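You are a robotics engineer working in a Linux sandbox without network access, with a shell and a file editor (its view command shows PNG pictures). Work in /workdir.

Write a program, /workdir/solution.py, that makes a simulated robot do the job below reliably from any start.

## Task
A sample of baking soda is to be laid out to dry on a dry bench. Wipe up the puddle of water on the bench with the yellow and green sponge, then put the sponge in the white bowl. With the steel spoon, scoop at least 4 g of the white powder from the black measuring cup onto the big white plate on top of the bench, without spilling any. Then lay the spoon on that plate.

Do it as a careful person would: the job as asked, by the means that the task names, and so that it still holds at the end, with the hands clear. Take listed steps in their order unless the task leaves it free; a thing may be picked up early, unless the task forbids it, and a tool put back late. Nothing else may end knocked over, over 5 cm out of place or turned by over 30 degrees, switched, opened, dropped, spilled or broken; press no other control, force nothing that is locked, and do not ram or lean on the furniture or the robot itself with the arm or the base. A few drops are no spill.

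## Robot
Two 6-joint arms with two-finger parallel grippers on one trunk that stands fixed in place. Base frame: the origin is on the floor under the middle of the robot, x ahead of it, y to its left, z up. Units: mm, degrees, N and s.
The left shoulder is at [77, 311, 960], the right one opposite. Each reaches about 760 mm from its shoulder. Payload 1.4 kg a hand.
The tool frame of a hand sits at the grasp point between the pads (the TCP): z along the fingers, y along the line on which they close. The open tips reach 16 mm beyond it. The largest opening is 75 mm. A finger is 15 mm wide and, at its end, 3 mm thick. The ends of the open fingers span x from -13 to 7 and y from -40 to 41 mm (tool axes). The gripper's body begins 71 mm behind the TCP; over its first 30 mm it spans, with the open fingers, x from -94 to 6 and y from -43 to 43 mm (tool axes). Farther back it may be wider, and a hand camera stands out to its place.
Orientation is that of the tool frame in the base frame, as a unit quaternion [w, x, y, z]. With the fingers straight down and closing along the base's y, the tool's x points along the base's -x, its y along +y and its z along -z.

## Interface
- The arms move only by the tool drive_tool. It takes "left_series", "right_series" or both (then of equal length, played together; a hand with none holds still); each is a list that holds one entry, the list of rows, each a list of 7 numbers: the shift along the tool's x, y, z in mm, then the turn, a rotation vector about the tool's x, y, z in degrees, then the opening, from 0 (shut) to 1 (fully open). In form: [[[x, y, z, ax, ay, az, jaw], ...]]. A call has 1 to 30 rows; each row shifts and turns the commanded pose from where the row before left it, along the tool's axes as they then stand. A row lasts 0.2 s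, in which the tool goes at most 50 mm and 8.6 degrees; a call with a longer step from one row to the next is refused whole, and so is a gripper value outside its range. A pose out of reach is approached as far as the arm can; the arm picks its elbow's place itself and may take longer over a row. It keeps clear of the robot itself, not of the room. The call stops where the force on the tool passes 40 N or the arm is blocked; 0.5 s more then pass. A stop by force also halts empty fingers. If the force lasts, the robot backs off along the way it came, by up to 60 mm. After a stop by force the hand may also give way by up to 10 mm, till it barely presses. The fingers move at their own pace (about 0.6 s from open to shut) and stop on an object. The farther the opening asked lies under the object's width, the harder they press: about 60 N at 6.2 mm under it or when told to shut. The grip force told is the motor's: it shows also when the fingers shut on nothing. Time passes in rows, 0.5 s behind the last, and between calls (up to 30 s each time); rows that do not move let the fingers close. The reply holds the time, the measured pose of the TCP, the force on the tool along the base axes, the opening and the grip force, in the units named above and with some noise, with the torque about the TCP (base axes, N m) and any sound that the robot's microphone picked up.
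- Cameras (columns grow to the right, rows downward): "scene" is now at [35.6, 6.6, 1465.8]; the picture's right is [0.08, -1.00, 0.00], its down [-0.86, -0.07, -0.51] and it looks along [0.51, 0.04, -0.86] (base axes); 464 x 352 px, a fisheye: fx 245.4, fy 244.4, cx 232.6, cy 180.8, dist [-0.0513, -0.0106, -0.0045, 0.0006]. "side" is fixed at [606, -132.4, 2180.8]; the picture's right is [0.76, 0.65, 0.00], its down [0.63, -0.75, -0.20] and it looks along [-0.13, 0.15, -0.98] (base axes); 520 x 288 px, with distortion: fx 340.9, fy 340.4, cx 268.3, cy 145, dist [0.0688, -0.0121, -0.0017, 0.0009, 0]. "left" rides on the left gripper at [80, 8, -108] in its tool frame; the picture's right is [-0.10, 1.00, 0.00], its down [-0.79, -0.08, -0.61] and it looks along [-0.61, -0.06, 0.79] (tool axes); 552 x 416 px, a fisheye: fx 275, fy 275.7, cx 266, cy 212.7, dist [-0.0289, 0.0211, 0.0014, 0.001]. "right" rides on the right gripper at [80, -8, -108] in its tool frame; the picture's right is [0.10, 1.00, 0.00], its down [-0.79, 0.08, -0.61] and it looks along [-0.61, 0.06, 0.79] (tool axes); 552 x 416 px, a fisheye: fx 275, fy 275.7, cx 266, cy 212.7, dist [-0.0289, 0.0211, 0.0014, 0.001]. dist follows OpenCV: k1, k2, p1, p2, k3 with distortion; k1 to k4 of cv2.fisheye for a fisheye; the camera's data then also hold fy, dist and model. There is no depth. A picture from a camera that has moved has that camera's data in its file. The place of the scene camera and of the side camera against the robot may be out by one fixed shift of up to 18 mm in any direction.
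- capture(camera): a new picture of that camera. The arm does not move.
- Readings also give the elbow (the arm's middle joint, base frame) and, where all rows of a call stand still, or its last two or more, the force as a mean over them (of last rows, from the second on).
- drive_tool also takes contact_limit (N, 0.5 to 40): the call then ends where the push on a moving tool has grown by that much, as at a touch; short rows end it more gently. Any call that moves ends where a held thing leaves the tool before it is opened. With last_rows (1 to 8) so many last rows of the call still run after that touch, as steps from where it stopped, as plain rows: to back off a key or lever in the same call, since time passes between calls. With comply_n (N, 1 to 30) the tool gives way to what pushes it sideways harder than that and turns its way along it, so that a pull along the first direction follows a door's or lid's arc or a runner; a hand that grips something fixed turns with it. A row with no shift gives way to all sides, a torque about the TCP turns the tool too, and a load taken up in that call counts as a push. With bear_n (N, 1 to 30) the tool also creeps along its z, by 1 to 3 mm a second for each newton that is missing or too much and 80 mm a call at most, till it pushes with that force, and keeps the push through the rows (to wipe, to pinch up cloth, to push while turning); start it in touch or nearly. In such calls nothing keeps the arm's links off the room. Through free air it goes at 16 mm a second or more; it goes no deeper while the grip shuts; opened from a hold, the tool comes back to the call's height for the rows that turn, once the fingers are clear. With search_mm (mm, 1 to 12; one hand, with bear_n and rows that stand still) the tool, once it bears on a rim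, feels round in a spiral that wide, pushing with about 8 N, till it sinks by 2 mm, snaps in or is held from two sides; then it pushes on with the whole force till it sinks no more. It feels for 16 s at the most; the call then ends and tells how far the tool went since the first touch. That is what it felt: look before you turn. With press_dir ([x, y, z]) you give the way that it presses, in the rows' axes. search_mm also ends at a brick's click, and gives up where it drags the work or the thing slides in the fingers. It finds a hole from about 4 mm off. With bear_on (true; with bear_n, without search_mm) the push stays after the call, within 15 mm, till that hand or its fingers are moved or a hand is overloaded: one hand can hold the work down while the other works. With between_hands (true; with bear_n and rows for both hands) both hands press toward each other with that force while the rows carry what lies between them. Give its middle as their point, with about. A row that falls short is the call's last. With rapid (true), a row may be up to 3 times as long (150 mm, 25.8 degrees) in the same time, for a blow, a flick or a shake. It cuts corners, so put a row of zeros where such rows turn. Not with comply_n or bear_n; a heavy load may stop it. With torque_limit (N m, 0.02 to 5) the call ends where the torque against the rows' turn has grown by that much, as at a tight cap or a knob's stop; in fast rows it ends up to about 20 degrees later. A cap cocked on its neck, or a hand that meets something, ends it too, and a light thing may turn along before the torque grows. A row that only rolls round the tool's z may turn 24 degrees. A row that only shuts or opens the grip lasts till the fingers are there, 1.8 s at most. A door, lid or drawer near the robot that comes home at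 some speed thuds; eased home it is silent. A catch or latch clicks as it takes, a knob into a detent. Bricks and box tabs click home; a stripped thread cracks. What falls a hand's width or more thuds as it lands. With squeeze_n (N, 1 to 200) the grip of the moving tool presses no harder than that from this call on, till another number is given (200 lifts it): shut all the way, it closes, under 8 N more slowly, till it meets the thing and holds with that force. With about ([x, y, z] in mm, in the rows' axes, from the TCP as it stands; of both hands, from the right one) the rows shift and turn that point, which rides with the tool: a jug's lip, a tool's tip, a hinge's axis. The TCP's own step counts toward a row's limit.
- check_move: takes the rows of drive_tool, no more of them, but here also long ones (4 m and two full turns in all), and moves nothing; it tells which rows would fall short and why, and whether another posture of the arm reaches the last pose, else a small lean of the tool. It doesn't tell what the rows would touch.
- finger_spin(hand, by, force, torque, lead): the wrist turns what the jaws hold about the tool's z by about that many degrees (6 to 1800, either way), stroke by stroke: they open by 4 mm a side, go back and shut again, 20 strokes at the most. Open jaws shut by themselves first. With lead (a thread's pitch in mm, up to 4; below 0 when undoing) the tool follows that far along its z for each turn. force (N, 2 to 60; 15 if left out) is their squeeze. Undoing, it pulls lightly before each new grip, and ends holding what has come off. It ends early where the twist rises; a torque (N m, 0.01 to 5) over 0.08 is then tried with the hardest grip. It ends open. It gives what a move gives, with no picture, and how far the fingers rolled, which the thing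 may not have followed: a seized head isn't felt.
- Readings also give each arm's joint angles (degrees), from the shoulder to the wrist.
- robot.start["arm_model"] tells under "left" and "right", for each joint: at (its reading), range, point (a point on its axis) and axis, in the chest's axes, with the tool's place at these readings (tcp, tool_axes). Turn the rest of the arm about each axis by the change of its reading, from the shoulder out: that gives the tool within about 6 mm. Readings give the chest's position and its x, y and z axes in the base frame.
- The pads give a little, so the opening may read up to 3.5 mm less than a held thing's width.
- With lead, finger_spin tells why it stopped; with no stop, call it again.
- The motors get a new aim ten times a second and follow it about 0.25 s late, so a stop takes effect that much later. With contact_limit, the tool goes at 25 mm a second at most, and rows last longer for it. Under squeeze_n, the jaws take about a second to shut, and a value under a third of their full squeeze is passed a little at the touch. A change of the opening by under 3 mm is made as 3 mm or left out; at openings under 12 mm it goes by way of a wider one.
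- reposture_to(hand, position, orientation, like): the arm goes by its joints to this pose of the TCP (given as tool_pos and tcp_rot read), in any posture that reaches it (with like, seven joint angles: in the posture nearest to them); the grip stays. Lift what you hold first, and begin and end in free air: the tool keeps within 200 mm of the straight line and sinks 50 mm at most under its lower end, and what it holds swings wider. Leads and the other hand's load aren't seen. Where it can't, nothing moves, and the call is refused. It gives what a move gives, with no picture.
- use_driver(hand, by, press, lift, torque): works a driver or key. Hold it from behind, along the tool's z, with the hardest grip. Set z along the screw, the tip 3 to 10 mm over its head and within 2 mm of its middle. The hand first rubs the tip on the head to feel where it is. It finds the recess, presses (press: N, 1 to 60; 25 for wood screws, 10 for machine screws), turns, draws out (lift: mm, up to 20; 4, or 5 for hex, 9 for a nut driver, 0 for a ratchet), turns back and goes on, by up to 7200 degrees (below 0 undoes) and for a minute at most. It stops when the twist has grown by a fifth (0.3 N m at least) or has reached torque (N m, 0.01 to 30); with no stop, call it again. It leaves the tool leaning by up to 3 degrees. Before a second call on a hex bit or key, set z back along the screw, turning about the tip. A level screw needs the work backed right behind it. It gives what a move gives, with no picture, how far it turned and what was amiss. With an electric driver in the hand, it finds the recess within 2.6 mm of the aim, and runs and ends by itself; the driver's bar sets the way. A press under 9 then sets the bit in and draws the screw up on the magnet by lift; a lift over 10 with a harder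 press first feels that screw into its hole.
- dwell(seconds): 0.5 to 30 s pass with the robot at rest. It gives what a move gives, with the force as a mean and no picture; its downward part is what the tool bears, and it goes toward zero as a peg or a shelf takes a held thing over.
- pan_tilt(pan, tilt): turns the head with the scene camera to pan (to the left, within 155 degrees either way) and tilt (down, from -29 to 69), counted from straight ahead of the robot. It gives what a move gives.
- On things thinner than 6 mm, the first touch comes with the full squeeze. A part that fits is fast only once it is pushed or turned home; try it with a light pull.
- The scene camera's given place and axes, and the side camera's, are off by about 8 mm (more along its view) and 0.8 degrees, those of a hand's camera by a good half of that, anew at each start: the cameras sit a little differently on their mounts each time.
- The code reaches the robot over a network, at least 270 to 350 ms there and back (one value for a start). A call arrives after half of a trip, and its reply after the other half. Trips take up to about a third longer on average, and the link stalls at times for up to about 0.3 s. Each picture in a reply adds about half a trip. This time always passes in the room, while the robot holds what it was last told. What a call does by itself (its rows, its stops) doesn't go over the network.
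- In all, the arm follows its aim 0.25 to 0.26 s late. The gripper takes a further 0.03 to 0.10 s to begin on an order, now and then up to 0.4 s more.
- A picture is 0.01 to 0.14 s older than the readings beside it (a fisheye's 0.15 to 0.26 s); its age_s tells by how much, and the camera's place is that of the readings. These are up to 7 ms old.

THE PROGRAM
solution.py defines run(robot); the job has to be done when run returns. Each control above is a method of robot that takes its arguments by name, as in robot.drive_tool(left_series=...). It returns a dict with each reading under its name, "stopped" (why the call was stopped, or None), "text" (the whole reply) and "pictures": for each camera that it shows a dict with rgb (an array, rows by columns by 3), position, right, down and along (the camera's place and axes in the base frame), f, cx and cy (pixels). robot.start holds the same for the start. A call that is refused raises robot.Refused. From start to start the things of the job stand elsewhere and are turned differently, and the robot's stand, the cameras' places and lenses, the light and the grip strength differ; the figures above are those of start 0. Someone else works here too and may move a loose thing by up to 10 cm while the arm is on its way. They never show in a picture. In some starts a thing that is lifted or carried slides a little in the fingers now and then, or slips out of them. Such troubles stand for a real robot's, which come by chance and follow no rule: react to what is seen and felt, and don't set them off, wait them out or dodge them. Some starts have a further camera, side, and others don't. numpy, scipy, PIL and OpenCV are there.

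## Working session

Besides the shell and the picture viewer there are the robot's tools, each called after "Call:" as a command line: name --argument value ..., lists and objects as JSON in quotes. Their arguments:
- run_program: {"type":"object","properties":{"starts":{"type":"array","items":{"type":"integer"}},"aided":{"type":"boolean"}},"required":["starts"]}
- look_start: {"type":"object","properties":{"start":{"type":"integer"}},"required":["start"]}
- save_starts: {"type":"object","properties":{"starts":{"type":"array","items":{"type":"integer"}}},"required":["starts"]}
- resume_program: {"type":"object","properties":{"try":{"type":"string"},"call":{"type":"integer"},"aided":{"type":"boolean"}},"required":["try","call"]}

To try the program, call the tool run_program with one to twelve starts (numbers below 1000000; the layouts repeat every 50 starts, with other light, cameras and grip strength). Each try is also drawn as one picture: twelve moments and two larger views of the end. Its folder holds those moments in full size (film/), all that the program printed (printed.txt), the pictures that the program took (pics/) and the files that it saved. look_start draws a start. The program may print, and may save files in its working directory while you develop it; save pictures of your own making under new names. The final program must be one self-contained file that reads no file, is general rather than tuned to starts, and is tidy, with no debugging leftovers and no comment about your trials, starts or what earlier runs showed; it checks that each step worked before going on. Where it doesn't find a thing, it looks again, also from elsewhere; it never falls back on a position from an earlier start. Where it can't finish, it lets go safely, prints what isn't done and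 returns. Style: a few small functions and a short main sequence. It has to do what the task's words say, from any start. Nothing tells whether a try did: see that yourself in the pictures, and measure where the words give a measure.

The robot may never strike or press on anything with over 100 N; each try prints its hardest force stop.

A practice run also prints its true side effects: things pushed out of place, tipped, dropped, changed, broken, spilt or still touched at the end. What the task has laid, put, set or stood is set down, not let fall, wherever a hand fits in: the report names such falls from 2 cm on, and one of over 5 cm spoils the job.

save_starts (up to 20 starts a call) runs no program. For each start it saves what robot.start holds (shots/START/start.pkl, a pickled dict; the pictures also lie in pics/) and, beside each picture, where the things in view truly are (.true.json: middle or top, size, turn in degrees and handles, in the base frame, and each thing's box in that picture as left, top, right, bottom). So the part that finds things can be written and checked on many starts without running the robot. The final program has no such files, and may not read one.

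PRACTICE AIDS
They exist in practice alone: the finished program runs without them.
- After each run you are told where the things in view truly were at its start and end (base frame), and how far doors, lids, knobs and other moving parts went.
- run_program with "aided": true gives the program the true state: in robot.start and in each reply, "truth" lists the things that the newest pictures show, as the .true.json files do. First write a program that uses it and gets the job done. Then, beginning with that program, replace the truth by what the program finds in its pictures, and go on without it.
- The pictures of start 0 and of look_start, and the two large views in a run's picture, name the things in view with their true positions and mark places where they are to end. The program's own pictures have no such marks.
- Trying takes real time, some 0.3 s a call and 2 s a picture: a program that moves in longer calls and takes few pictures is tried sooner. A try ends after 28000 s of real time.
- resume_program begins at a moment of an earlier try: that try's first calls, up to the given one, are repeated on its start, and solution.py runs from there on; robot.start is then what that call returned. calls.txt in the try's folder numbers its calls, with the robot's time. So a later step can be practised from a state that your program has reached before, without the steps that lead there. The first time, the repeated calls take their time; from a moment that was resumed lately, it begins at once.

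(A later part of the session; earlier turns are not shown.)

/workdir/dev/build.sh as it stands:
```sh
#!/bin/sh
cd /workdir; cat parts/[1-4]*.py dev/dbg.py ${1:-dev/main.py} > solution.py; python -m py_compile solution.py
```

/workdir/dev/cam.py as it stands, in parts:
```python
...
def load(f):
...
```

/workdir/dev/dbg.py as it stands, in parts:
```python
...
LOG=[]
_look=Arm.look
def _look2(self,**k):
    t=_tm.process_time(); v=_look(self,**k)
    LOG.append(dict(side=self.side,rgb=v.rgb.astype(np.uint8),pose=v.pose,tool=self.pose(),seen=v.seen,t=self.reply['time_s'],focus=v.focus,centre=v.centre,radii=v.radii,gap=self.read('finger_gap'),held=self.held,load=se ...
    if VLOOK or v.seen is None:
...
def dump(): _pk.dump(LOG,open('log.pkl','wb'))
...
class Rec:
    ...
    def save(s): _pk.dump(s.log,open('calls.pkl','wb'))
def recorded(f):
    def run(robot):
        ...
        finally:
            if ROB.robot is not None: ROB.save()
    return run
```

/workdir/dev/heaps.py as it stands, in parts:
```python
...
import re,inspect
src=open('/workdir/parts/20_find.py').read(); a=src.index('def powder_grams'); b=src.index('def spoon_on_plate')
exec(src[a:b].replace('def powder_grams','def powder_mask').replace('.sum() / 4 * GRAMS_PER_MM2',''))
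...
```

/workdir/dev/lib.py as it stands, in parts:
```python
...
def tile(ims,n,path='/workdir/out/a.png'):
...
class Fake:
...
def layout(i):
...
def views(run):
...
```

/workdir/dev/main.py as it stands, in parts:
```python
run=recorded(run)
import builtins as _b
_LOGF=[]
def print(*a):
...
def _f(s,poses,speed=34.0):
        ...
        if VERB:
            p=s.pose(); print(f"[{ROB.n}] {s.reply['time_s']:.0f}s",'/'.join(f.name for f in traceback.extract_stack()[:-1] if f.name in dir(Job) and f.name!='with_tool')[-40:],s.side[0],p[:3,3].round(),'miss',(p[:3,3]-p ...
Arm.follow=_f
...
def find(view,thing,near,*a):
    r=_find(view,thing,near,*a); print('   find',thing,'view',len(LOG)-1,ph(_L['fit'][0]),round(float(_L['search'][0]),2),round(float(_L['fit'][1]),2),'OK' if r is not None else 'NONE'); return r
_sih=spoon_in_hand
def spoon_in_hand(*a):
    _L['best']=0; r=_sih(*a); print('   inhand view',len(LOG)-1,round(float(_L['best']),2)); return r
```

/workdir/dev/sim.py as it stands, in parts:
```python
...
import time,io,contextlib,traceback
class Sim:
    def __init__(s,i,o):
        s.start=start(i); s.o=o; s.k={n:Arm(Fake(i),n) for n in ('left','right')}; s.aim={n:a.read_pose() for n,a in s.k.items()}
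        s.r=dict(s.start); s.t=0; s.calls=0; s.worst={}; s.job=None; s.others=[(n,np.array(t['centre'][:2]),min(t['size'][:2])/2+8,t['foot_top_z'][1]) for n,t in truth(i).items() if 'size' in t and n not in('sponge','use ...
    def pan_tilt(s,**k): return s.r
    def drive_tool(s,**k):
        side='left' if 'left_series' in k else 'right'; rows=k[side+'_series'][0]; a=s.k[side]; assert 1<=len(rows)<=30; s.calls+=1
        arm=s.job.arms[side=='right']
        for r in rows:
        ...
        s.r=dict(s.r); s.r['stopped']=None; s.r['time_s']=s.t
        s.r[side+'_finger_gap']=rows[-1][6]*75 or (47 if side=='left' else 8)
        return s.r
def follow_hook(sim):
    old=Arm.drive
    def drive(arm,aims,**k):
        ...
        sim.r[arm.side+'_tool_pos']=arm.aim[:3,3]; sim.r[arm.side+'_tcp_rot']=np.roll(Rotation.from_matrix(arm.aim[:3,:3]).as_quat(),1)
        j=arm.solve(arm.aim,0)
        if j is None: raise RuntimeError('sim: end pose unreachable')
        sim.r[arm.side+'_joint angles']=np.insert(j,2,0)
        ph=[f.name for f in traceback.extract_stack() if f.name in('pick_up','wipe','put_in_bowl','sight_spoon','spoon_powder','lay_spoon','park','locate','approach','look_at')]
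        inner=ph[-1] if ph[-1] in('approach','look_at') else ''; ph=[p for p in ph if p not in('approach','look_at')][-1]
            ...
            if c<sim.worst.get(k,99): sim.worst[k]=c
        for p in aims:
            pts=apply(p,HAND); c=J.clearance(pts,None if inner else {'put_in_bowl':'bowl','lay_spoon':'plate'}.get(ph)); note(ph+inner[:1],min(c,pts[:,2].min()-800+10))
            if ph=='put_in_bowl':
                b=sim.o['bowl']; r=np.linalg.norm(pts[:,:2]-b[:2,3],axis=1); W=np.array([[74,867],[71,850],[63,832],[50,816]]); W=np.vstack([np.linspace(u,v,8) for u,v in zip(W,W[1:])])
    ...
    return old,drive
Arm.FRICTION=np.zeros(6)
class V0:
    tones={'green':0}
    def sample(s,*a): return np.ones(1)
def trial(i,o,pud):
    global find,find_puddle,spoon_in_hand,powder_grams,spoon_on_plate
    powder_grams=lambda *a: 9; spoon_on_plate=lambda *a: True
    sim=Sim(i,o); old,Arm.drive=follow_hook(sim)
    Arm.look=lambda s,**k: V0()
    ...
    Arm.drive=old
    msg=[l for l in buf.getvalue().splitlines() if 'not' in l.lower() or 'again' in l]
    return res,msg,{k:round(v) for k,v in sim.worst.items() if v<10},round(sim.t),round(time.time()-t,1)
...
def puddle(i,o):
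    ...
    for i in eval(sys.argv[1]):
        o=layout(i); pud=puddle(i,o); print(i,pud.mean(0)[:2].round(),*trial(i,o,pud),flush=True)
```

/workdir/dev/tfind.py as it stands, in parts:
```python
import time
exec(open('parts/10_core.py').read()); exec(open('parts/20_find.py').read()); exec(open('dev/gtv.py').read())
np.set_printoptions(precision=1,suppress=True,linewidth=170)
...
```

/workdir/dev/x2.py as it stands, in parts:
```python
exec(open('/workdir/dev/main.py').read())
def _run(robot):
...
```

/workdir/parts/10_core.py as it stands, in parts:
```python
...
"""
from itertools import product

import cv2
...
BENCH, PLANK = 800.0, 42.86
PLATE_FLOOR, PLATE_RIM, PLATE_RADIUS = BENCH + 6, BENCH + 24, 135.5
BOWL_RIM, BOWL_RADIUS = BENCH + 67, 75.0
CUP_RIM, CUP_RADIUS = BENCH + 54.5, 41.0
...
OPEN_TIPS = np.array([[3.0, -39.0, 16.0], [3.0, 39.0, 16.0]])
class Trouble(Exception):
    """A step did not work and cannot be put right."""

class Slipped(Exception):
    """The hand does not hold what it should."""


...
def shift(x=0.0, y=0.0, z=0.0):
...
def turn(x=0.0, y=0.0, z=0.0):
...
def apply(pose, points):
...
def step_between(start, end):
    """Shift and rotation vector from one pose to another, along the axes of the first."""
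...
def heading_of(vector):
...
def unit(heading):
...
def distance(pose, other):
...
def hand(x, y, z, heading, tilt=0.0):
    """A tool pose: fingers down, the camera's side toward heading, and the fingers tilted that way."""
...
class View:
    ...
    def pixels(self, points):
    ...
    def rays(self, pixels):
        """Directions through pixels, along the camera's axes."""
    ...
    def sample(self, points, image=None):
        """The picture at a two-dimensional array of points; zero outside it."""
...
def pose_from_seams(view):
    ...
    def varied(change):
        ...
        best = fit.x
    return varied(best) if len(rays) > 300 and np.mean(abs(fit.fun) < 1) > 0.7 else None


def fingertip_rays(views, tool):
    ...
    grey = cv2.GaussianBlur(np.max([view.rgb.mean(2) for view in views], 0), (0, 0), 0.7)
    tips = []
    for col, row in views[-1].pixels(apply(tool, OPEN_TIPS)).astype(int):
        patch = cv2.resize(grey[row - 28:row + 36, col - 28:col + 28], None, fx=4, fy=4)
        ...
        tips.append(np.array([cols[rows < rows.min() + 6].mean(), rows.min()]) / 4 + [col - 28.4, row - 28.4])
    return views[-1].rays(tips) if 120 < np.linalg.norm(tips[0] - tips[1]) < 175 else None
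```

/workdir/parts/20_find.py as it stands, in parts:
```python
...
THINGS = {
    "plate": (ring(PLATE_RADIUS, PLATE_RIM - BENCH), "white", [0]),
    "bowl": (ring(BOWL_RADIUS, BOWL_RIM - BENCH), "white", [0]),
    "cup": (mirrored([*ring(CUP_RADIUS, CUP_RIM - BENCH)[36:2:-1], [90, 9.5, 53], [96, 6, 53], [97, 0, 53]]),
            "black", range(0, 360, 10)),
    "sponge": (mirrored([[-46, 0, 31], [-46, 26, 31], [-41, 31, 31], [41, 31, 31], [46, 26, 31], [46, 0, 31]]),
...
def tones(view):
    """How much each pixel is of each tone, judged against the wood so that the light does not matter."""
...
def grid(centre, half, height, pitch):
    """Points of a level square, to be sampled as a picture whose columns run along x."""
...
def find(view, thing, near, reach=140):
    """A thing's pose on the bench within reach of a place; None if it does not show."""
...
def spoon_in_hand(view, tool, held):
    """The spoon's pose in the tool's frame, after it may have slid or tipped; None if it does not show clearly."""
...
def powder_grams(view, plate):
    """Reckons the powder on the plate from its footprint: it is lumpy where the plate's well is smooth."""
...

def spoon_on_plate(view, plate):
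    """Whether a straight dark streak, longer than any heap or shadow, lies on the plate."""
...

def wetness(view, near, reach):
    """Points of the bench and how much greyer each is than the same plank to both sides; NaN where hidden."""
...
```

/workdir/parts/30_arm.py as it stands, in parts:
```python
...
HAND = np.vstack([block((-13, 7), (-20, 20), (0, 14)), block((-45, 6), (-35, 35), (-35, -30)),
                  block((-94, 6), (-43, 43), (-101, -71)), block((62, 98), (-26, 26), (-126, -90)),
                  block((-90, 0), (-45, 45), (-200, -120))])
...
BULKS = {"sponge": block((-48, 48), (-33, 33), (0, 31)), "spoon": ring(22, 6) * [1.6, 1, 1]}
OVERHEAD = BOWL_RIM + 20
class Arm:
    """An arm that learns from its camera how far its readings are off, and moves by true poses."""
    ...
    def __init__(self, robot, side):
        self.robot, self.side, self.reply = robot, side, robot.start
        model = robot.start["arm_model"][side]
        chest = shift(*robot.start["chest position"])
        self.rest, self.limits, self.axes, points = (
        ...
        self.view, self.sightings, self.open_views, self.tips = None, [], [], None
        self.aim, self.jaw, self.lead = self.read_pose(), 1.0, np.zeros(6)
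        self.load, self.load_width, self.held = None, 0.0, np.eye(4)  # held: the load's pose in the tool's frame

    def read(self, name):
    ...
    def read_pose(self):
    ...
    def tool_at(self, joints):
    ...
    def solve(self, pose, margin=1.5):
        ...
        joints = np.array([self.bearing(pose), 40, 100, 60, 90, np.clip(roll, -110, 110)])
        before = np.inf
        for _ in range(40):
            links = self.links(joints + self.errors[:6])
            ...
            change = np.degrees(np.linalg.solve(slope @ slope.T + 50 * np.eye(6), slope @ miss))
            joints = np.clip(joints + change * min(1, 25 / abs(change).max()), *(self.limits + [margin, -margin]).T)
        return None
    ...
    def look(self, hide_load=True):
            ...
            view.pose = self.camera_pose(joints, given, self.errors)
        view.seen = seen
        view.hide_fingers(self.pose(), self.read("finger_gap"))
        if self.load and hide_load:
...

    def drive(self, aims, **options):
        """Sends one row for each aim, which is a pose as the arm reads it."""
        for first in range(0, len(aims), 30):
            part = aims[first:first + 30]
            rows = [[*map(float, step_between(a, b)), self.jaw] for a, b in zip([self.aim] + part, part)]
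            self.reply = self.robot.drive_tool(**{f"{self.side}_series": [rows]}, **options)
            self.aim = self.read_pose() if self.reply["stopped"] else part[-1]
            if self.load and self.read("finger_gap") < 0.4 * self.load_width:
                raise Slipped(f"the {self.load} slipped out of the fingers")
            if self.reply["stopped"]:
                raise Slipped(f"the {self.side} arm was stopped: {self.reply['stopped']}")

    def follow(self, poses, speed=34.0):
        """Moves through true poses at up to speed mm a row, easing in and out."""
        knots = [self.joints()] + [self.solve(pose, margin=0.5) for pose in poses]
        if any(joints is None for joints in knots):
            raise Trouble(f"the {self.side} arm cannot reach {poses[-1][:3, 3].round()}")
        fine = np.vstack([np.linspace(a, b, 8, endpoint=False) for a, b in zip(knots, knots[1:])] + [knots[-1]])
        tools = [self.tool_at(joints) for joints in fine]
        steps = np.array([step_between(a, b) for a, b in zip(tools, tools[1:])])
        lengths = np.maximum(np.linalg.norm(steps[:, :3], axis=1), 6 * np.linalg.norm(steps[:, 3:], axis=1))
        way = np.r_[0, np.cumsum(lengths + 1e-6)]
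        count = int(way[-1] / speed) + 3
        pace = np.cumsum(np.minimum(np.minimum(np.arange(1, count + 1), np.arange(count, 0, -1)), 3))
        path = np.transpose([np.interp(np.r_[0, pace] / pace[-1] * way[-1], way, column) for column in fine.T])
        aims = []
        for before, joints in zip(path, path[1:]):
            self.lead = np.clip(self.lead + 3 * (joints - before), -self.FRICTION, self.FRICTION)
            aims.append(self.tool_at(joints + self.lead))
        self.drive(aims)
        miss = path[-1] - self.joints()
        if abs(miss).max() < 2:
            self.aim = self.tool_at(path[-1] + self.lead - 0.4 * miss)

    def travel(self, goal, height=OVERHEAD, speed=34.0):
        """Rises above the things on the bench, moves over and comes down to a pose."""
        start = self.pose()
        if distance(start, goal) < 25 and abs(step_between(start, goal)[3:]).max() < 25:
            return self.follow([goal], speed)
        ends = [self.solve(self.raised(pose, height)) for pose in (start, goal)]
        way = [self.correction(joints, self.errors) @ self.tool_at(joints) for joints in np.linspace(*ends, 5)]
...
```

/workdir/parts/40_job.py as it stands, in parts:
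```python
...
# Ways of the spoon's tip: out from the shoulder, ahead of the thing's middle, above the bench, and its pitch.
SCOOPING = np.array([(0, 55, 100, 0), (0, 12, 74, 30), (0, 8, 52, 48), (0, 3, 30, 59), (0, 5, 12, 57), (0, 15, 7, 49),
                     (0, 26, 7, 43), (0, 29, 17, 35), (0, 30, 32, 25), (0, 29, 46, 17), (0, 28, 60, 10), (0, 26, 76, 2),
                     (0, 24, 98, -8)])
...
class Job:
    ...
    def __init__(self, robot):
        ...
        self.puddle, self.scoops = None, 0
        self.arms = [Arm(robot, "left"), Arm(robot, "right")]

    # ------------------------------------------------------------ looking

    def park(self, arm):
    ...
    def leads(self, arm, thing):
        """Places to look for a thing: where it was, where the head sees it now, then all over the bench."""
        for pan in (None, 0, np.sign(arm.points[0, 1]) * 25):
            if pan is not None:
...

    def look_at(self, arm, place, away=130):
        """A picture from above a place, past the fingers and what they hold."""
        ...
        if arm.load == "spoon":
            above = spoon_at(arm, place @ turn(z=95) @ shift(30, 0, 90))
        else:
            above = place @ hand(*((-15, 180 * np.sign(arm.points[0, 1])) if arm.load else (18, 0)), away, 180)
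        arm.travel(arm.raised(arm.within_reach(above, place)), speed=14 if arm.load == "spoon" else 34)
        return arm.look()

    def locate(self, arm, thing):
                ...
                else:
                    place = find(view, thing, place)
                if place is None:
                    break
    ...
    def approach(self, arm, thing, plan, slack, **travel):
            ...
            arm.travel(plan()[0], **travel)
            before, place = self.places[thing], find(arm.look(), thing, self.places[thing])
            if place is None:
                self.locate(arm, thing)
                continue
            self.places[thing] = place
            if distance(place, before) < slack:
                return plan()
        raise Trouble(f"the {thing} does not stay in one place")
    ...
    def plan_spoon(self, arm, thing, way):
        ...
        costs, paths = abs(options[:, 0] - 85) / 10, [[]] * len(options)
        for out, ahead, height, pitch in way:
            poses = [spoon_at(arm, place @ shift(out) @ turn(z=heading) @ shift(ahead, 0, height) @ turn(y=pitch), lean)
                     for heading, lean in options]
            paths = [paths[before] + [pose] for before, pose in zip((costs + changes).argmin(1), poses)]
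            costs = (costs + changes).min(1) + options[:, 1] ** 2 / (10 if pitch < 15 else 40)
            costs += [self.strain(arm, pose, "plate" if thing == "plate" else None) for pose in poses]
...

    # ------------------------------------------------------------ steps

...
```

```bash
cd /workdir && cp -r parts dev/parts_027 && python - <<'E'
def sub(p,pairs):
    s=open(p).read()
    for a,b in pairs:
        assert s.count(a)==1,(p,a,s.count(a))
        s=s.replace(a,b)
    open(p,'w').write(s)
sub('parts/10_core.py',[
('''class Slipped(Exception):
    """The hand does not hold what it should."""''','''class Hitch(Trouble):
    """A move went wrong in a way that a new try may put right."""'''),
('''    return varied(best) if len(rays) > 300 and np.mean(abs(fit.fun) < 1) > 0.7 else None''',
 '''    return varied(best) if len(rays) > 300 and np.mean(abs(fit.fun) < 1) > 0.7 and abs(best[1]) < 35 else None'''),
('''    tips = []
    for col, row in views[-1].pixels(apply(tool, OPEN_TIPS)).astype(int):''','''    expected, tips = views[-1].pixels(apply(tool, OPEN_TIPS)), []
    for col, row in expected.astype(int):'''),
('''    return views[-1].rays(tips) if 120 < np.linalg.norm(tips[0] - tips[1]) < 175 else None''',
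 '''    longer, askew = abs(np.diff(tips - expected, axis=0)[0])
    return views[-1].rays(tips) if longer < 25 and askew < 6 else None'''),
])
sub('parts/30_arm.py',[
('''        model = robot.start["arm_model"][side]
''','''        self.outward = 1 if side == "left" else -1
        model = robot.start["arm_model"][side]
'''),
('''        self.aim, self.jaw, self.lead = self.read_pose(), 1.0, np.zeros(6)
''','''        self.aim, self.goal, self.lead, self.jaw = self.read_pose(), self.joints(), np.zeros(6), 1.0
'''),
('''        before = np.inf
''','''        joints[[0, 5]] *= -self.outward
        low, high = (self.limits + [margin, -margin]).T
        high[3] -= 2 * max(self.errors[3], 0)  # a wrist that is bent more than it reads stops short of its range
        before = np.inf
'''),
('''min(1, 25 / abs(change).max()), *(self.limits + [margin, -margin]).T)''','''min(1, 25 / abs(change).max()), low, high)'''),
('''        view.seen = seen
''',''),
])
s=open('parts/30_arm.py').read()
s=s[:s.index('    def drive(self')]+'''    def drive(self, aims, **options):
        """Sends one row for each aim, which is a pose as the arm reads it."""
        rows = [[*map(float, step_between(a, b)), self.jaw] for a, b in zip([self.aim, *aims], aims)]
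        self.reply, self.aim = self.robot.drive_tool(**{f"{self.side}_series": [rows]}, **options), aims[-1]
        if self.reply["stopped"]:
            self.aim, self.goal = self.read_pose(), self.joints()
        if self.load and (self.read("finger_gap") < 0.4 * self.load_width or "left the tool" in self.reply["text"]):
            lost, self.load = self.load, None
            raise Hitch(f"the {lost} slipped out of the fingers")
        if self.reply["stopped"]:
            raise Hitch(f"the {self.side} arm was held up")

    def settle(self, **options):
        """Holds still till the arm has stopped swinging and the fingers rest."""
        for _ in range(6):
            joints, gap = self.joints(), self.read("finger_gap")
            self.drive([self.aim] * 3, **options)
            if abs(self.joints() - joints).max() < 0.35 and abs(self.read("finger_gap") - gap) < 1:
                break

    def follow(self, poses, speed=34.0):
        """Moves through true poses at up to speed mm a row; each call eases in and out."""
        knots = [self.goal] + [self.solve(pose, margin=0.5) for pose in poses]
        if any(joints is None for joints in knots):
            raise Trouble(f"the {self.side} arm cannot reach {poses[-1][:3, 3].round()}")
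        fine = np.vstack([np.linspace(a, b, 8, endpoint=False) for a, b in zip(knots, knots[1:])] + [knots[-1]])
        tools = [self.tool_at(joints) for joints in fine]
        shifts, turns = np.linalg.norm(np.reshape([*map(step_between, tools, tools[1:])], (-1, 2, 3)), axis=-1).T
        way = np.r_[0, np.cumsum(np.max([shifts, 6 * turns, 11 * abs(np.diff(fine[:, 2]))], 0) + 1e-6)]
        calls = int(way[-1] / speed / 25) + 1
        rows = np.arange(int(way[-1] / speed / calls) + 5) + 1
        pace = np.r_[0, np.cumsum(np.tile(np.minimum(rows, rows[::-1]).clip(max=5), calls))]
        path = np.transpose([np.interp(pace / pace[-1] * way[-1], way, column) for column in fine.T])
        for part in np.split(path[1:], calls):
            aims = []
            for joints in part:
                self.lead = np.clip(self.lead + 3 * (joints - self.goal), -self.FRICTION, self.FRICTION)
                self.goal = joints
                aims.append(self.tool_at(joints + self.lead))
            self.drive(aims)
        self.settle()
        miss = self.goal - self.joints()
        if abs(miss).max() < 2:  # the next rows make up for a part of what the arm has sagged
            self.aim = self.tool_at(self.goal + self.lead - 0.4 * miss)

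    def travel(self, goal, height=OVERHEAD, speed=34.0):
        """Rises above the things on the bench, moves over and comes down to a pose."""
        start = self.pose()
        if distance(start, goal) < 25 and abs(step_between(start, goal)[3:]).max() < 25:
            return self.follow([goal], speed)
        ends = [self.solve(self.raised(pose, height)) for pose in (start, goal)]
        way = [self.correction(joints, self.errors) @ self.tool_at(joints) for joints in np.linspace(*ends, 5)]
        self.follow([self.raised(pose, height) for pose in way] + [goal], speed)

    def grip(self, opening, squeeze=200):
        """Sets the opening and gives the one that the fingers come to."""
        self.jaw = opening / 75
        self.settle(squeeze_n=squeeze)
        return float(self.read("finger_gap"))
'''
open('parts/30_arm.py','w').write(s)

sub('parts/20_find.py',[('''def spoon_on_plate(''','''def sponge_in_bowl(view, bowl):
    points = grid(bowl[:2, 3], 48, BOWL_RIM - 10, 2.0)
    return (view.sample(points, view.tones["green"] + view.tones["yellow"]) > 0.4).mean() > 0.15


def spoon_on_plate(''')])

sub('parts/40_job.py',[
('''(0, 15, 7, 49),
                     (0, 26, 7, 43)''','''(0, 15, 8, 49),
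                     (0, 26, 8, 43)'''),
('''        self.arms = [Arm(robot, "left"), Arm(robot, "right")]
''','''        self.arms = [Arm(robot, "left"), Arm(robot, "right")]
        self.to_do = [self.wipe_up_the_puddle, self.put_the_sponge_in_the_bowl,
                      self.spoon_powder_onto_the_plate, self.lay_the_spoon_on_the_plate]
'''),
('''(None, 0, np.sign(arm.points[0, 1]) * 25)''','''(None, 0, 25 * arm.outward)'''),
('''    def look_at(self, arm, place, away=130):''','''    def spot(self, view, thing, near):
        """Finds a thing in a picture, without taking the plate's well for the bowl."""
        place = find(view, thing, near)
        if thing == "bowl" and place is not None and distance(place, self.places["plate"]) < PLATE_RADIUS:
            return None
        return place

    def look(self, arm):
        """A picture from a hand; crockery that it shows to have been moved is noted at its new place."""
        view = arm.look()
        for thing in [thing for thing in CYLINDERS if thing in self.places]:
            if distance(self.places[thing], view.pose) < 330:
                place = self.spot(view, thing, self.places[thing])
                if place is not None and distance(place, self.places[thing]) > 20:
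                    self.places[thing] = place
        return view

    def look_at(self, arm, place, away=130):'''),
('''place @ turn(z=95) @ shift(30, 0, 90))''','''place @ turn(z=-95 * arm.outward) @ shift(30, 0, 90))'''),
('''(-15, 180 * np.sign(arm.points[0, 1]))''','''(-15, 180 * arm.outward)'''),
('''speed=14 if arm.load == "spoon" else 34)
        return arm.look()''','''speed=14 if arm.load == "spoon" else 34)
        return self.look(arm)'''),
('''                    place = find(view, thing, place)
''','''                    place = self.spot(view, thing, place)
'''),
('''            before, place = self.places[thing], find(arm.look(), thing, self.places[thing])
            if place is None:
                self.locate(arm, thing)
                continue
            self.places[thing] = place
            if distance(place, before) < slack:
''','''            before = self.places[thing]
            place = self.spot(self.look(arm), thing, before)
            if place is None:
                self.locate(arm, thing)
                arm.travel(plan()[0], **travel)
            else:
                self.places[thing] = place
            if distance(self.places[thing], before) < slack:
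'''),
('''        for out, ahead, height, pitch in way:
            poses = [spoon_at(arm, place @ shift(out) @ turn(z=heading) @ shift(ahead, 0, height) @ turn(y=pitch), lean)
                     for heading, lean in options]
''','''        for out, ahead, height, pitch in way:
            tip = shift(ahead, 0, height) @ turn(y=pitch)
            poses = [spoon_at(arm, place @ shift(out) @ turn(z=-heading * arm.outward) @ tip, lean)
                     for heading, lean in options]
'''),
])
s=open('parts/40_job.py').read()
s=s[:s.index('    # ------------------------------------------------------------ steps')]+'''    # ------------------------------------------------------------ handling

    def pick_up(self, arm, tool):
        opening, squeeze, least, most = GRIPS[tool]
        self.locate(arm, tool)
        arm.grip(opening)
        above, grasp = self.approach(arm, tool, lambda: self.plan_grasp(arm, tool), 6)
        arm.follow([arm.within_reach(shift(z=22) @ grasp), grasp], 12)
        width = arm.grip(0, squeeze)
        if not least < width < most:
            self.let_go(arm, opening)
            raise Hitch(f"the fingers missed the {tool}")
        grasp = np.linalg.inv(self.places[tool]) @ arm.pose()  # the pads have squared the tool up
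        grasp = hand(grasp[0, 3], 0, grasp[2, 3], 180 * (grasp[0, 0] < 0), np.degrees(np.arcsin(grasp[2, 0])))
        arm.load, arm.load_width, arm.held = tool, width, np.linalg.inv(grasp)
        arm.follow([above], 12)

    def let_go(self, arm, opening):
        arm.load = None
        arm.grip(opening)
        arm.follow([arm.within_reach(shift(z=65) @ arm.pose())], 15)

    def set_down(self, arm, place):
        pose = arm.within_reach(place @ np.linalg.inv(arm.held))
        arm.travel(arm.within_reach(shift(z=40) @ pose), speed=14)
        arm.follow([pose], 8)
        self.let_go(arm, GRIPS[arm.load][0])

    def sight_spoon(self, arm):
        """Measures how the spoon sits in the fingers, which shows only against bare wood."""
        cup, front = self.places["cup"], self.places["spoon"][0, 3]
        spots = [shift(*cup[:2, 3] + 125 * unit(angle), BENCH) for angle in range(0, 360, 30)]
        spots.sort(key=lambda spot: abs(spot[0, 3] - front - 30) / 8 + max(front - spot[0, 3], 0)
                   - min(self.clearance(spot[None, :3, 3]), 60))
        poses = [spoon_at(arm, spot @ turn(z=arm.bearing(spot) - 85 * arm.outward) @ shift(0, 0, 100)) for spot in spots]
        for pose in [pose for pose in poses if self.strain(arm, pose) < np.inf][:5]:
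            arm.travel(pose, CUP_RIM + 15)
            held = spoon_in_hand(arm.look(hide_load=False), arm.pose(), arm.held)
            if held is not None:
                arm.held = held
                return
        raise Trouble("the spoon does not sit right in the fingers")

    def is_dry(self, arm):
        points, wet = wetness(self.look_at(arm, self.places["puddle"], 110), self.places["puddle"], 130)
        wet = wet[np.all((points >= self.puddle.min(0) - 10) & (points <= self.puddle.max(0) + 10), -1)]
        return np.isnan(wet).mean() < 0.3 and np.mean(wet > 0.045) < 0.02

    def is_put_away(self, arm, tool):
        if tool == "sponge":
            return sponge_in_bowl(self.look_at(arm, self.places["bowl"]), self.places["bowl"])
        return spoon_on_plate(self.look_at(arm, self.places["plate"], 170), self.places["plate"])

    # ------------------------------------------------------------ steps

    def wipe_up_the_puddle(self, arm):
        """Strokes along the planks, over the puddle and a little beyond, till the bench looks dry."""
        low, high = self.puddle.min(0), self.puddle.max(0)
        lanes = np.linspace(low[0] + 24, max(high[0] - 24, low[0] + 25), int((high[0] - low[0]) / 50) + 1)
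        self.look_at(arm, self.places["puddle"], 110)
        for depth in (5, 6, 7, 8):
            path = []
            for number, x in enumerate([*lanes, *lanes[::-1]]):
                places = [shift(x, y, BENCH - depth) @ turn(z=180) for y in np.arange(low[1] - 25, high[1] + 35, 10)]
                places = [place for place in places if self.clearance(apply(place, BULKS["sponge"])) > 10]
                path += [sponge_at(arm, place) for place in (places if number % 2 else places[::-1])]
            if not path:
                break
            arm.travel(shift(z=25) @ path[0])
            arm.follow(path, 12)
            arm.follow([shift(z=30) @ path[-1]], 12)
            if self.is_dry(arm):
                return
        raise Trouble("the bench is still wet")

    def put_the_sponge_in_the_bowl(self, arm):
        arm.follow(self.approach(arm, "bowl", lambda: self.plan_bowl(arm), 10), 10)
        self.let_go(arm, 70)

    def spoon_powder_onto_the_plate(self, arm):
        """Scoops and tips till the heap on the plate is well over the least amount."""
        for beside in (0, 28, -28, 0)[self.scoops:]:
            self.sight_spoon(arm)
            path = self.approach(arm, "cup", lambda: self.plan_spoon(arm, "cup", SCOOPING), 5, height=CUP_RIM + 12)
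            arm.follow(path[1:], 8)
            path = self.approach(arm, "plate", lambda: self.plan_spoon(arm, "plate", TIPPING + [0, beside, 0, 0]), 20,
                                 height=CUP_RIM + 8, speed=12)
            arm.follow(path[1:], 10)
            self.scoops += 1
            arm.follow(path[-2::-1], 20)
            self.approach(arm, "plate", lambda: self.plan_spoon(arm, "plate", BESIDE_HEAP), 20, height=CUP_RIM + 8)
            grams = powder_grams(arm.view, self.places["plate"])
            print(f"About {grams:.0f} g of powder are on the plate.")
            if grams > 1.6 * LEAST_GRAMS:
                return
        raise Trouble("too little powder gets onto the plate")

    def lay_the_spoon_on_the_plate(self, arm):
        path = self.approach(arm, "plate", lambda: self.plan_spoon(arm, "plate", LAYING), 10, height=PLATE_RIM + 15)
        arm.follow(path, 8)
        self.let_go(arm, 26)

    def choose_arms(self):
        """A first look round; gives the arm on the sponge's side of the bench, then the other."""
        for arm in self.arms:
            arm.look()
        self.survey([*THINGS, "puddle"])
        sides = {"sponge": 1, "bowl": 1, "puddle": 1, "plate": 0, "spoon": -1, "cup": -1}
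        return self.arms[::1 if sum(sides[thing] * place[1, 3] for thing, place in self.places.items()) >= 0 else -1]

    def use(self, arm, tool, things):
        """Does the next two steps, working with a tool and putting it away; takes it up again if it is lost."""
        work, put_away = self.to_do[:2]
        for _ in range(8):
            try:
                while things:
                    self.locate(arm, things[0])
                    things = things[1:]
                if not arm.load:
                    if work not in self.to_do and self.is_put_away(arm, tool):
                        self.to_do.remove(put_away)
                        return self.park(arm)
                    self.pick_up(arm, tool)
                if work in self.to_do:
                    work(arm)
                    self.to_do.remove(work)
                put_away(arm)
            except Hitch as hitch:
                print(f"Trying again, as {hitch}.")
        raise Trouble(f"too much has gone wrong with the {tool}")

    def give_up(self):
        """Puts a held tool back where it was found and takes the hands away."""
        for arm in self.arms:
            with suppress(Trouble, self.robot.Refused):
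                if arm.load:
                    self.set_down(arm, self.places[arm.load])
                self.park(arm)


def run(robot):
    job = Job(robot)
    try:
        wiper, scooper = job.choose_arms()
        job.use(wiper, "sponge", ["plate", "bowl", "puddle"])
        job.use(scooper, "spoon", ["plate", "cup"])
        print("The job is done.")
    except (Trouble, robot.Refused) as trouble:
        print(f"Stopping, as {trouble}.")
        for step in job.to_do:
            print("Not done:", step.__name__.replace("_", " "))
        job.give_up()
'''
open('parts/40_job.py','w').write(s)
sub('parts/10_core.py',[('from itertools import product\n','from contextlib import suppress\nfrom itertools import product\n')])
E
python - <<'E'
import pickle
L=pickle.load(open('/workdir/runs/027_start104/calls.pkl','rb'))
print(repr(L[56][2]['stopped'])); print([l for l in L[56][2]['text'].splitlines() if 'left the' in l]); print([l for l in L[55][2]['text'].splitlines()][-6:])
E
```

```text
'stopped in row 6 (right hand): the held thing left the tool; the commanded pose is now the measured one'
['stopped in row 6 (right hand): the held thing left the tool; the commanded pose is now the measured one']
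['right_joint angles: [21.2, 13.3, 0.0, 141.4, 17.0, 60.9, 100.0]', 'right_elbow: [135.0, -271.0, 1216.9]', "right joints allow a turn about the tool's z of: [10.0, -230.0]", 'chest position: [-0.1, -0.1, 960.1]', 'chest axes: [[1.0, 0.0, 0.0], [0.0, 1.0, 0.0], [0.0, 0.0, 1.0]]', 'head pan, tilt: [0.0, 54.9]']
```

```bash
cd /workdir && python - <<'E'
def sub(p,pairs):
    s=open(p).read()
    for a,b in pairs:
        assert s.count(a)==1,(p,a,s.count(a))
        s=s.replace(a,b)
    open(p,'w').write(s)
sub('parts/40_job.py',[('''        place = find(view, thing, near)
        if thing == "bowl" and place is not None and distance(place, self.places["plate"]) < PLATE_RADIUS:
            return None
        return place
''','''        place = find(view, thing, near)
        if thing == "bowl" and place is not None and "plate" in self.places:
            return place if distance(place, self.places["plate"]) > 100 else None
        return place
''')])
sub('parts/30_arm.py',[('''        if self.reply["stopped"]:
            self.aim, self.goal = self.read_pose(), self.joints()
        if self.load and (self.read("finger_gap") < 0.4 * self.load_width or "left the tool" in self.reply["text"]):''',
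'''        stopped = self.reply["stopped"] or ""
        if stopped:
            self.aim, self.goal = self.read_pose(), self.joints()
        if self.load and (self.read("finger_gap") < 0.4 * self.load_width or "left the tool" in stopped):'''),
('''        if self.reply["stopped"]:
            raise Hitch''','''        if stopped:
            raise Hitch''')])
sub('dev/dbg.py',[('''    t=_tm.process_time(); v=_look(self,**k)
''','''    t=_tm.process_time(); v=_look(self,**k); v.seen=_SEEN[0]
'''),('''_look=Arm.look
''','''_look=Arm.look; _SEEN=[None]; _pfs=pose_from_seams
def pose_from_seams(v):
    _SEEN[0]=_pfs(v); return _SEEN[0]
'''),("load=self.load,","load=self.load,errors=self.errors.copy(),"),
("            if ROB.robot is not None: ROB.save()","            if ROB.robot is not None: ROB.save(); dump()")])
s=open('dev/main.py').read()
s=s.replace("f.name!='with_tool'","f.name!='use'").replace("print('   find',thing,","print('   find' if _sys._getframe(2).f_code.co_name!='look' else '      also',thing,").replace("import builtins as _b","import builtins as _b, sys as _sys")
s=s.replace("r=_sih(*a); print('   inhand view',len(LOG)-1,round(float(_L['best']),2)); return r","r=_sih(*a); print('   inhand view',len(LOG)-1,round(float(_L['best']),2),None if r is None else step_between(a[2]@SPOON_TIP,r@SPOON_TIP)); return r")
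s+='''_dry=Job.is_dry
def _d(s,arm):
    r=_dry(s,arm); points,wet=wetness(arm.view,s.places['puddle'],130); wet=wet[np.all((points>=s.puddle.min(0)-10)&(points<=s.puddle.max(0)+10),-1)]
    print('   dry?',r,round(np.isnan(wet).mean(),2),np.nanpercentile(wet,[50,90,98,100])*100); return r
Job.is_dry=_d
_sib=sponge_in_bowl
def sponge_in_bowl(view,bowl):
    print('   green view',len(LOG)-1,round(float((view.sample(grid(bowl[:2,3],48,BOWL_RIM-10,2.0),view.tones["green"]+view.tones["yellow"])>0.4).mean()),2)); return _sib(view,bowl)
_drive=Arm.drive
def _dr(s,aims,**k):
    try: return _drive(s,aims,**k)
    finally:
        if s.reply['stopped']: print('   STOP',ROB.n,s.reply['stopped'][:70],s.pose()[:3,3].round())
Arm.drive=_dr
'''
open('dev/main.py','w').write(s)

s=open('dev/sim.py').read()
s=s.replace("('pick_up','wipe','put_in_bowl','sight_spoon','spoon_powder','lay_spoon','park','locate','approach','look_at')]","NAMES]; ph=[NAMES[p] for p in ph]")
s=s.replace("def follow_hook","NAMES=dict(pick_up='pick_up',wipe_up_the_puddle='wipe',put_the_sponge_in_the_bowl='put_in_bowl',sight_spoon='sight_spoon',spoon_powder_onto_the_plate='spoon_powder',lay_the_spoon_on_the_plate='lay_spoon',park='park',locate='locate',approach='approach',look_at='look_at',is_put_away='check',set_down='set_down')\ndef follow_hook")
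s=s.replace("global find,find_puddle,spoon_in_hand,powder_grams,spoon_on_plate","global find,find_puddle,spoon_in_hand,powder_grams,spoon_on_plate,sponge_in_bowl")
s=s.replace("spoon_on_plate=lambda *a: True","spoon_on_plate=sponge_in_bowl=lambda *a: True")
s=s.replace("class V0:","class V0:\n    pose=np.eye(4)")
s=s.replace("class Sim:","class Sim:\n    class Refused(Exception): pass")
s=s.replace("if 'not' in l.lower() or 'again' in l]","if 'not' in l.lower() or 'again' in l or 'Stop' in l]")
# wrist error and mirroring
s=s.replace("        for p in aims:\n            pts=apply(p,HAND)","        for p in aims:\n            p=arm.correction(arm.solve0(p),arm.errors)@p if arm.errors.any() else p\n            pts=apply(p,HAND)")
s=s.replace("j=arm.solve(arm.aim,0)","j=arm.solve0(arm.aim)")
s=s.replace("Arm.FRICTION=np.zeros(6)","""Arm.FRICTION=np.zeros(6)
WERR=float(os.environ.get('WERR',0)); MIRROR=int(os.environ.get('MIRROR',0))
def solve0(a,p):
    e=a.errors; a.errors=0*e; j=a.solve(p,-0.5); a.errors=e; return j
Arm.solve0=solve0
_init=Arm.__init__
def init(a,*k): _init(a,*k); a.errors[3]=WERR
Arm.__init__=init""")
s=s.replace("o=layout(i); pud=puddle(i,o); print(","o=layout(i); pud=puddle(i,o)\n        if MIRROR: M=np.diag([1,-1,1,1.]); o={k:M@v@M for k,v in o.items()}; pud=pud*[1,-1,1]\n        print(")
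s=s.replace("(n,np.array(t['centre'][:2]),","(n,np.array(t['centre'][:2])*[1,1-2*MIRROR],")
s=s.replace("or (47 if side=='left' else 8)","or (47 if (side=='left')!=bool(MIRROR) else 8)")
s=s.replace("        s.calls+=1\n","")
open('dev/sim.py','w').write(s)
E
time python dev/sim.py "range(0,3)"; MIRROR=1 python dev/sim.py "range(0,2)"; WERR=6 python dev/sim.py "range(0,2)"
```

```text
  File "/workdir/dev/sim.py", line 28
    ph=[f.name for f in traceback.extract_stack() if f.name inNAMES]; ph=[NAMES[p] for p in ph]
                                                            ^^^^^^^
SyntaxError: invalid syntax

real	0m0.038s
user	0m0.027s
sys	0m0.005s
  File "/workdir/dev/sim.py", line 28
    ph=[f.name for f in traceback.extract_stack() if f.name inNAMES]; ph=[NAMES[p] for p in ph]
                                                            ^^^^^^^
SyntaxError: invalid syntax
  File "/workdir/dev/sim.py", line 28
    ph=[f.name for f in traceback.extract_stack() if f.name inNAMES]; ph=[NAMES[p] for p in ph]
                                                            ^^^^^^^
SyntaxError: invalid syntax
```

```bash
cd /workdir && sed -i 's/inNAMES/in NAMES/' dev/sim.py; time python dev/sim.py "range(0,3)"; MIRROR=1 python dev/sim.py "range(0,2)"; WERR=6 python dev/sim.py "range(0,2)"
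```

```text
0 [382. 155.] ok [] {} 283 9.0
1 [324. 235.] ok [] {} 290 9.0
2 [306. 202.] ok [] {} 309 8.9
0 [ 382. -155.] ok [] {} 278 9.3
1 [ 324. -235.] ok [] {} 289 8.6
0 [382. 155.] ok [] {} 288 9.9
1 [324. 235.] ok [] {} 292 9.7
real	0m28.128s
user	0m27.618s
sys	0m0.203s
```

```bash
cd /workdir && export OMP_NUM_THREADS=1 OPENBLAS_NUM_THREADS=1; (WERR=6.5 python dev/sim.py "range(0,50)" > out/s1.txt 2>&1 & WERR=-6 python dev/sim.py "range(0,50)" > out/s2.txt 2>&1; wait); grep -v "ok \[\] {}" out/s1.txt | cut -c1-200; echo; grep -v "ok \[\] {}" out/s2.txt | cut -c1-200; wc -l out/s[12].txt
```

```text
13 [432. 262.] ok [] {'spoon_powdera': 8} 295 11.6
18 [366. 192.] ok [] {'spoon_powdera': 10} 308 11.0
22 [370. 209.] ok [] {'spoon_powdera': 10} 302 11.8
23 [431. 201.] ok ['Stopping, as the spoon does not sit right in the fingers.', 'Not done: spoon powder onto the plate', 'Not done: lay the spoon on the plate'] {} 190 2.1
26 [384. 198.] ok [] {'pick_up': 9} 297 9.0
37 [378. 191.] ok [] {'spoon_powdera': 10} 292 10.4

3 [364. 195.] ok [] {'spoon_powdera': 9} 301 10.5
13 [432. 262.] ok [] {'spoon_powdera': 8} 291 11.0
18 [366. 192.] ok [] {'spoon_powdera': 10} 309 10.6
22 [370. 209.] ok [] {'spoon_powdera': 10} 302 11.1
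23 [431. 201.] ok ['Stopping, as the spoon does not sit right in the fingers.', 'Not done: spoon powder onto the plate', 'Not done: lay the spoon on the plate'] {} 185 1.9
26 [384. 198.] ok [] {'pick_up': 9} 299 8.8
37 [378. 191.] ok [] {'spoon_powdera': 9} 295 10.1
41 [430. 195.] ok [] {'spoon_powdera': 10} 293 10.4
  50 out/s1.txt
  50 out/s2.txt
 100 total
```

```bash
cd /workdir && python dev/sim.py "[23]"; python - <<'E'
exec(open('/workdir/dev/lib.py').read())
o=layout(23); print({k:np.r_[v[:2,3],heading_of(v[:3,0])] for k,v in o.items()})
for e in (0,6.5,-6):
    job=Job(Fake(23)); job.places=o; a=job.arms[1]; a.errors[3]=e
    G=sorted(((c+job.strain(a,g),c,g) for c,g in grasps(a,'spoon',o['spoon'])),key=lambda x:x[0])
    print(e,[(round(t),c,a.solve(g)[3:] if t<1e9 else None) for t,c,g in G[:3]])
E
```

```text
23 [431. 201.] ok [] {} 302 9.2
{'spoon': array([ 386.2, -206.1,  -76. ]), 'cup': array([ 587.3, -272.4,  153. ]), 'plate': array([570., -20., -90.]), 'bowl': array([720., 180., -90.]), 'sponge': array([568., 300.,   0.])}
0 [(4, 4, array([ 61.4, 115. , -54. ])), (6, 6, array([ 54.8, 107.4, -59.1])), (16, 16, array([ 49.2,  99. , -63.8]))]
6.5 [(4, 4, array([ 54.9, 115. , -54. ])), (6, 6, array([ 48.3, 107.4, -59.1])), (16, 16, array([ 42.7,  99. , -63.8]))]
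-6 [(4, 4, array([ 67.4, 115. , -54. ])), (6, 6, array([ 60.8, 107.4, -59.1])), (16, 16, array([ 55.2,  99. , -63.8]))]
```

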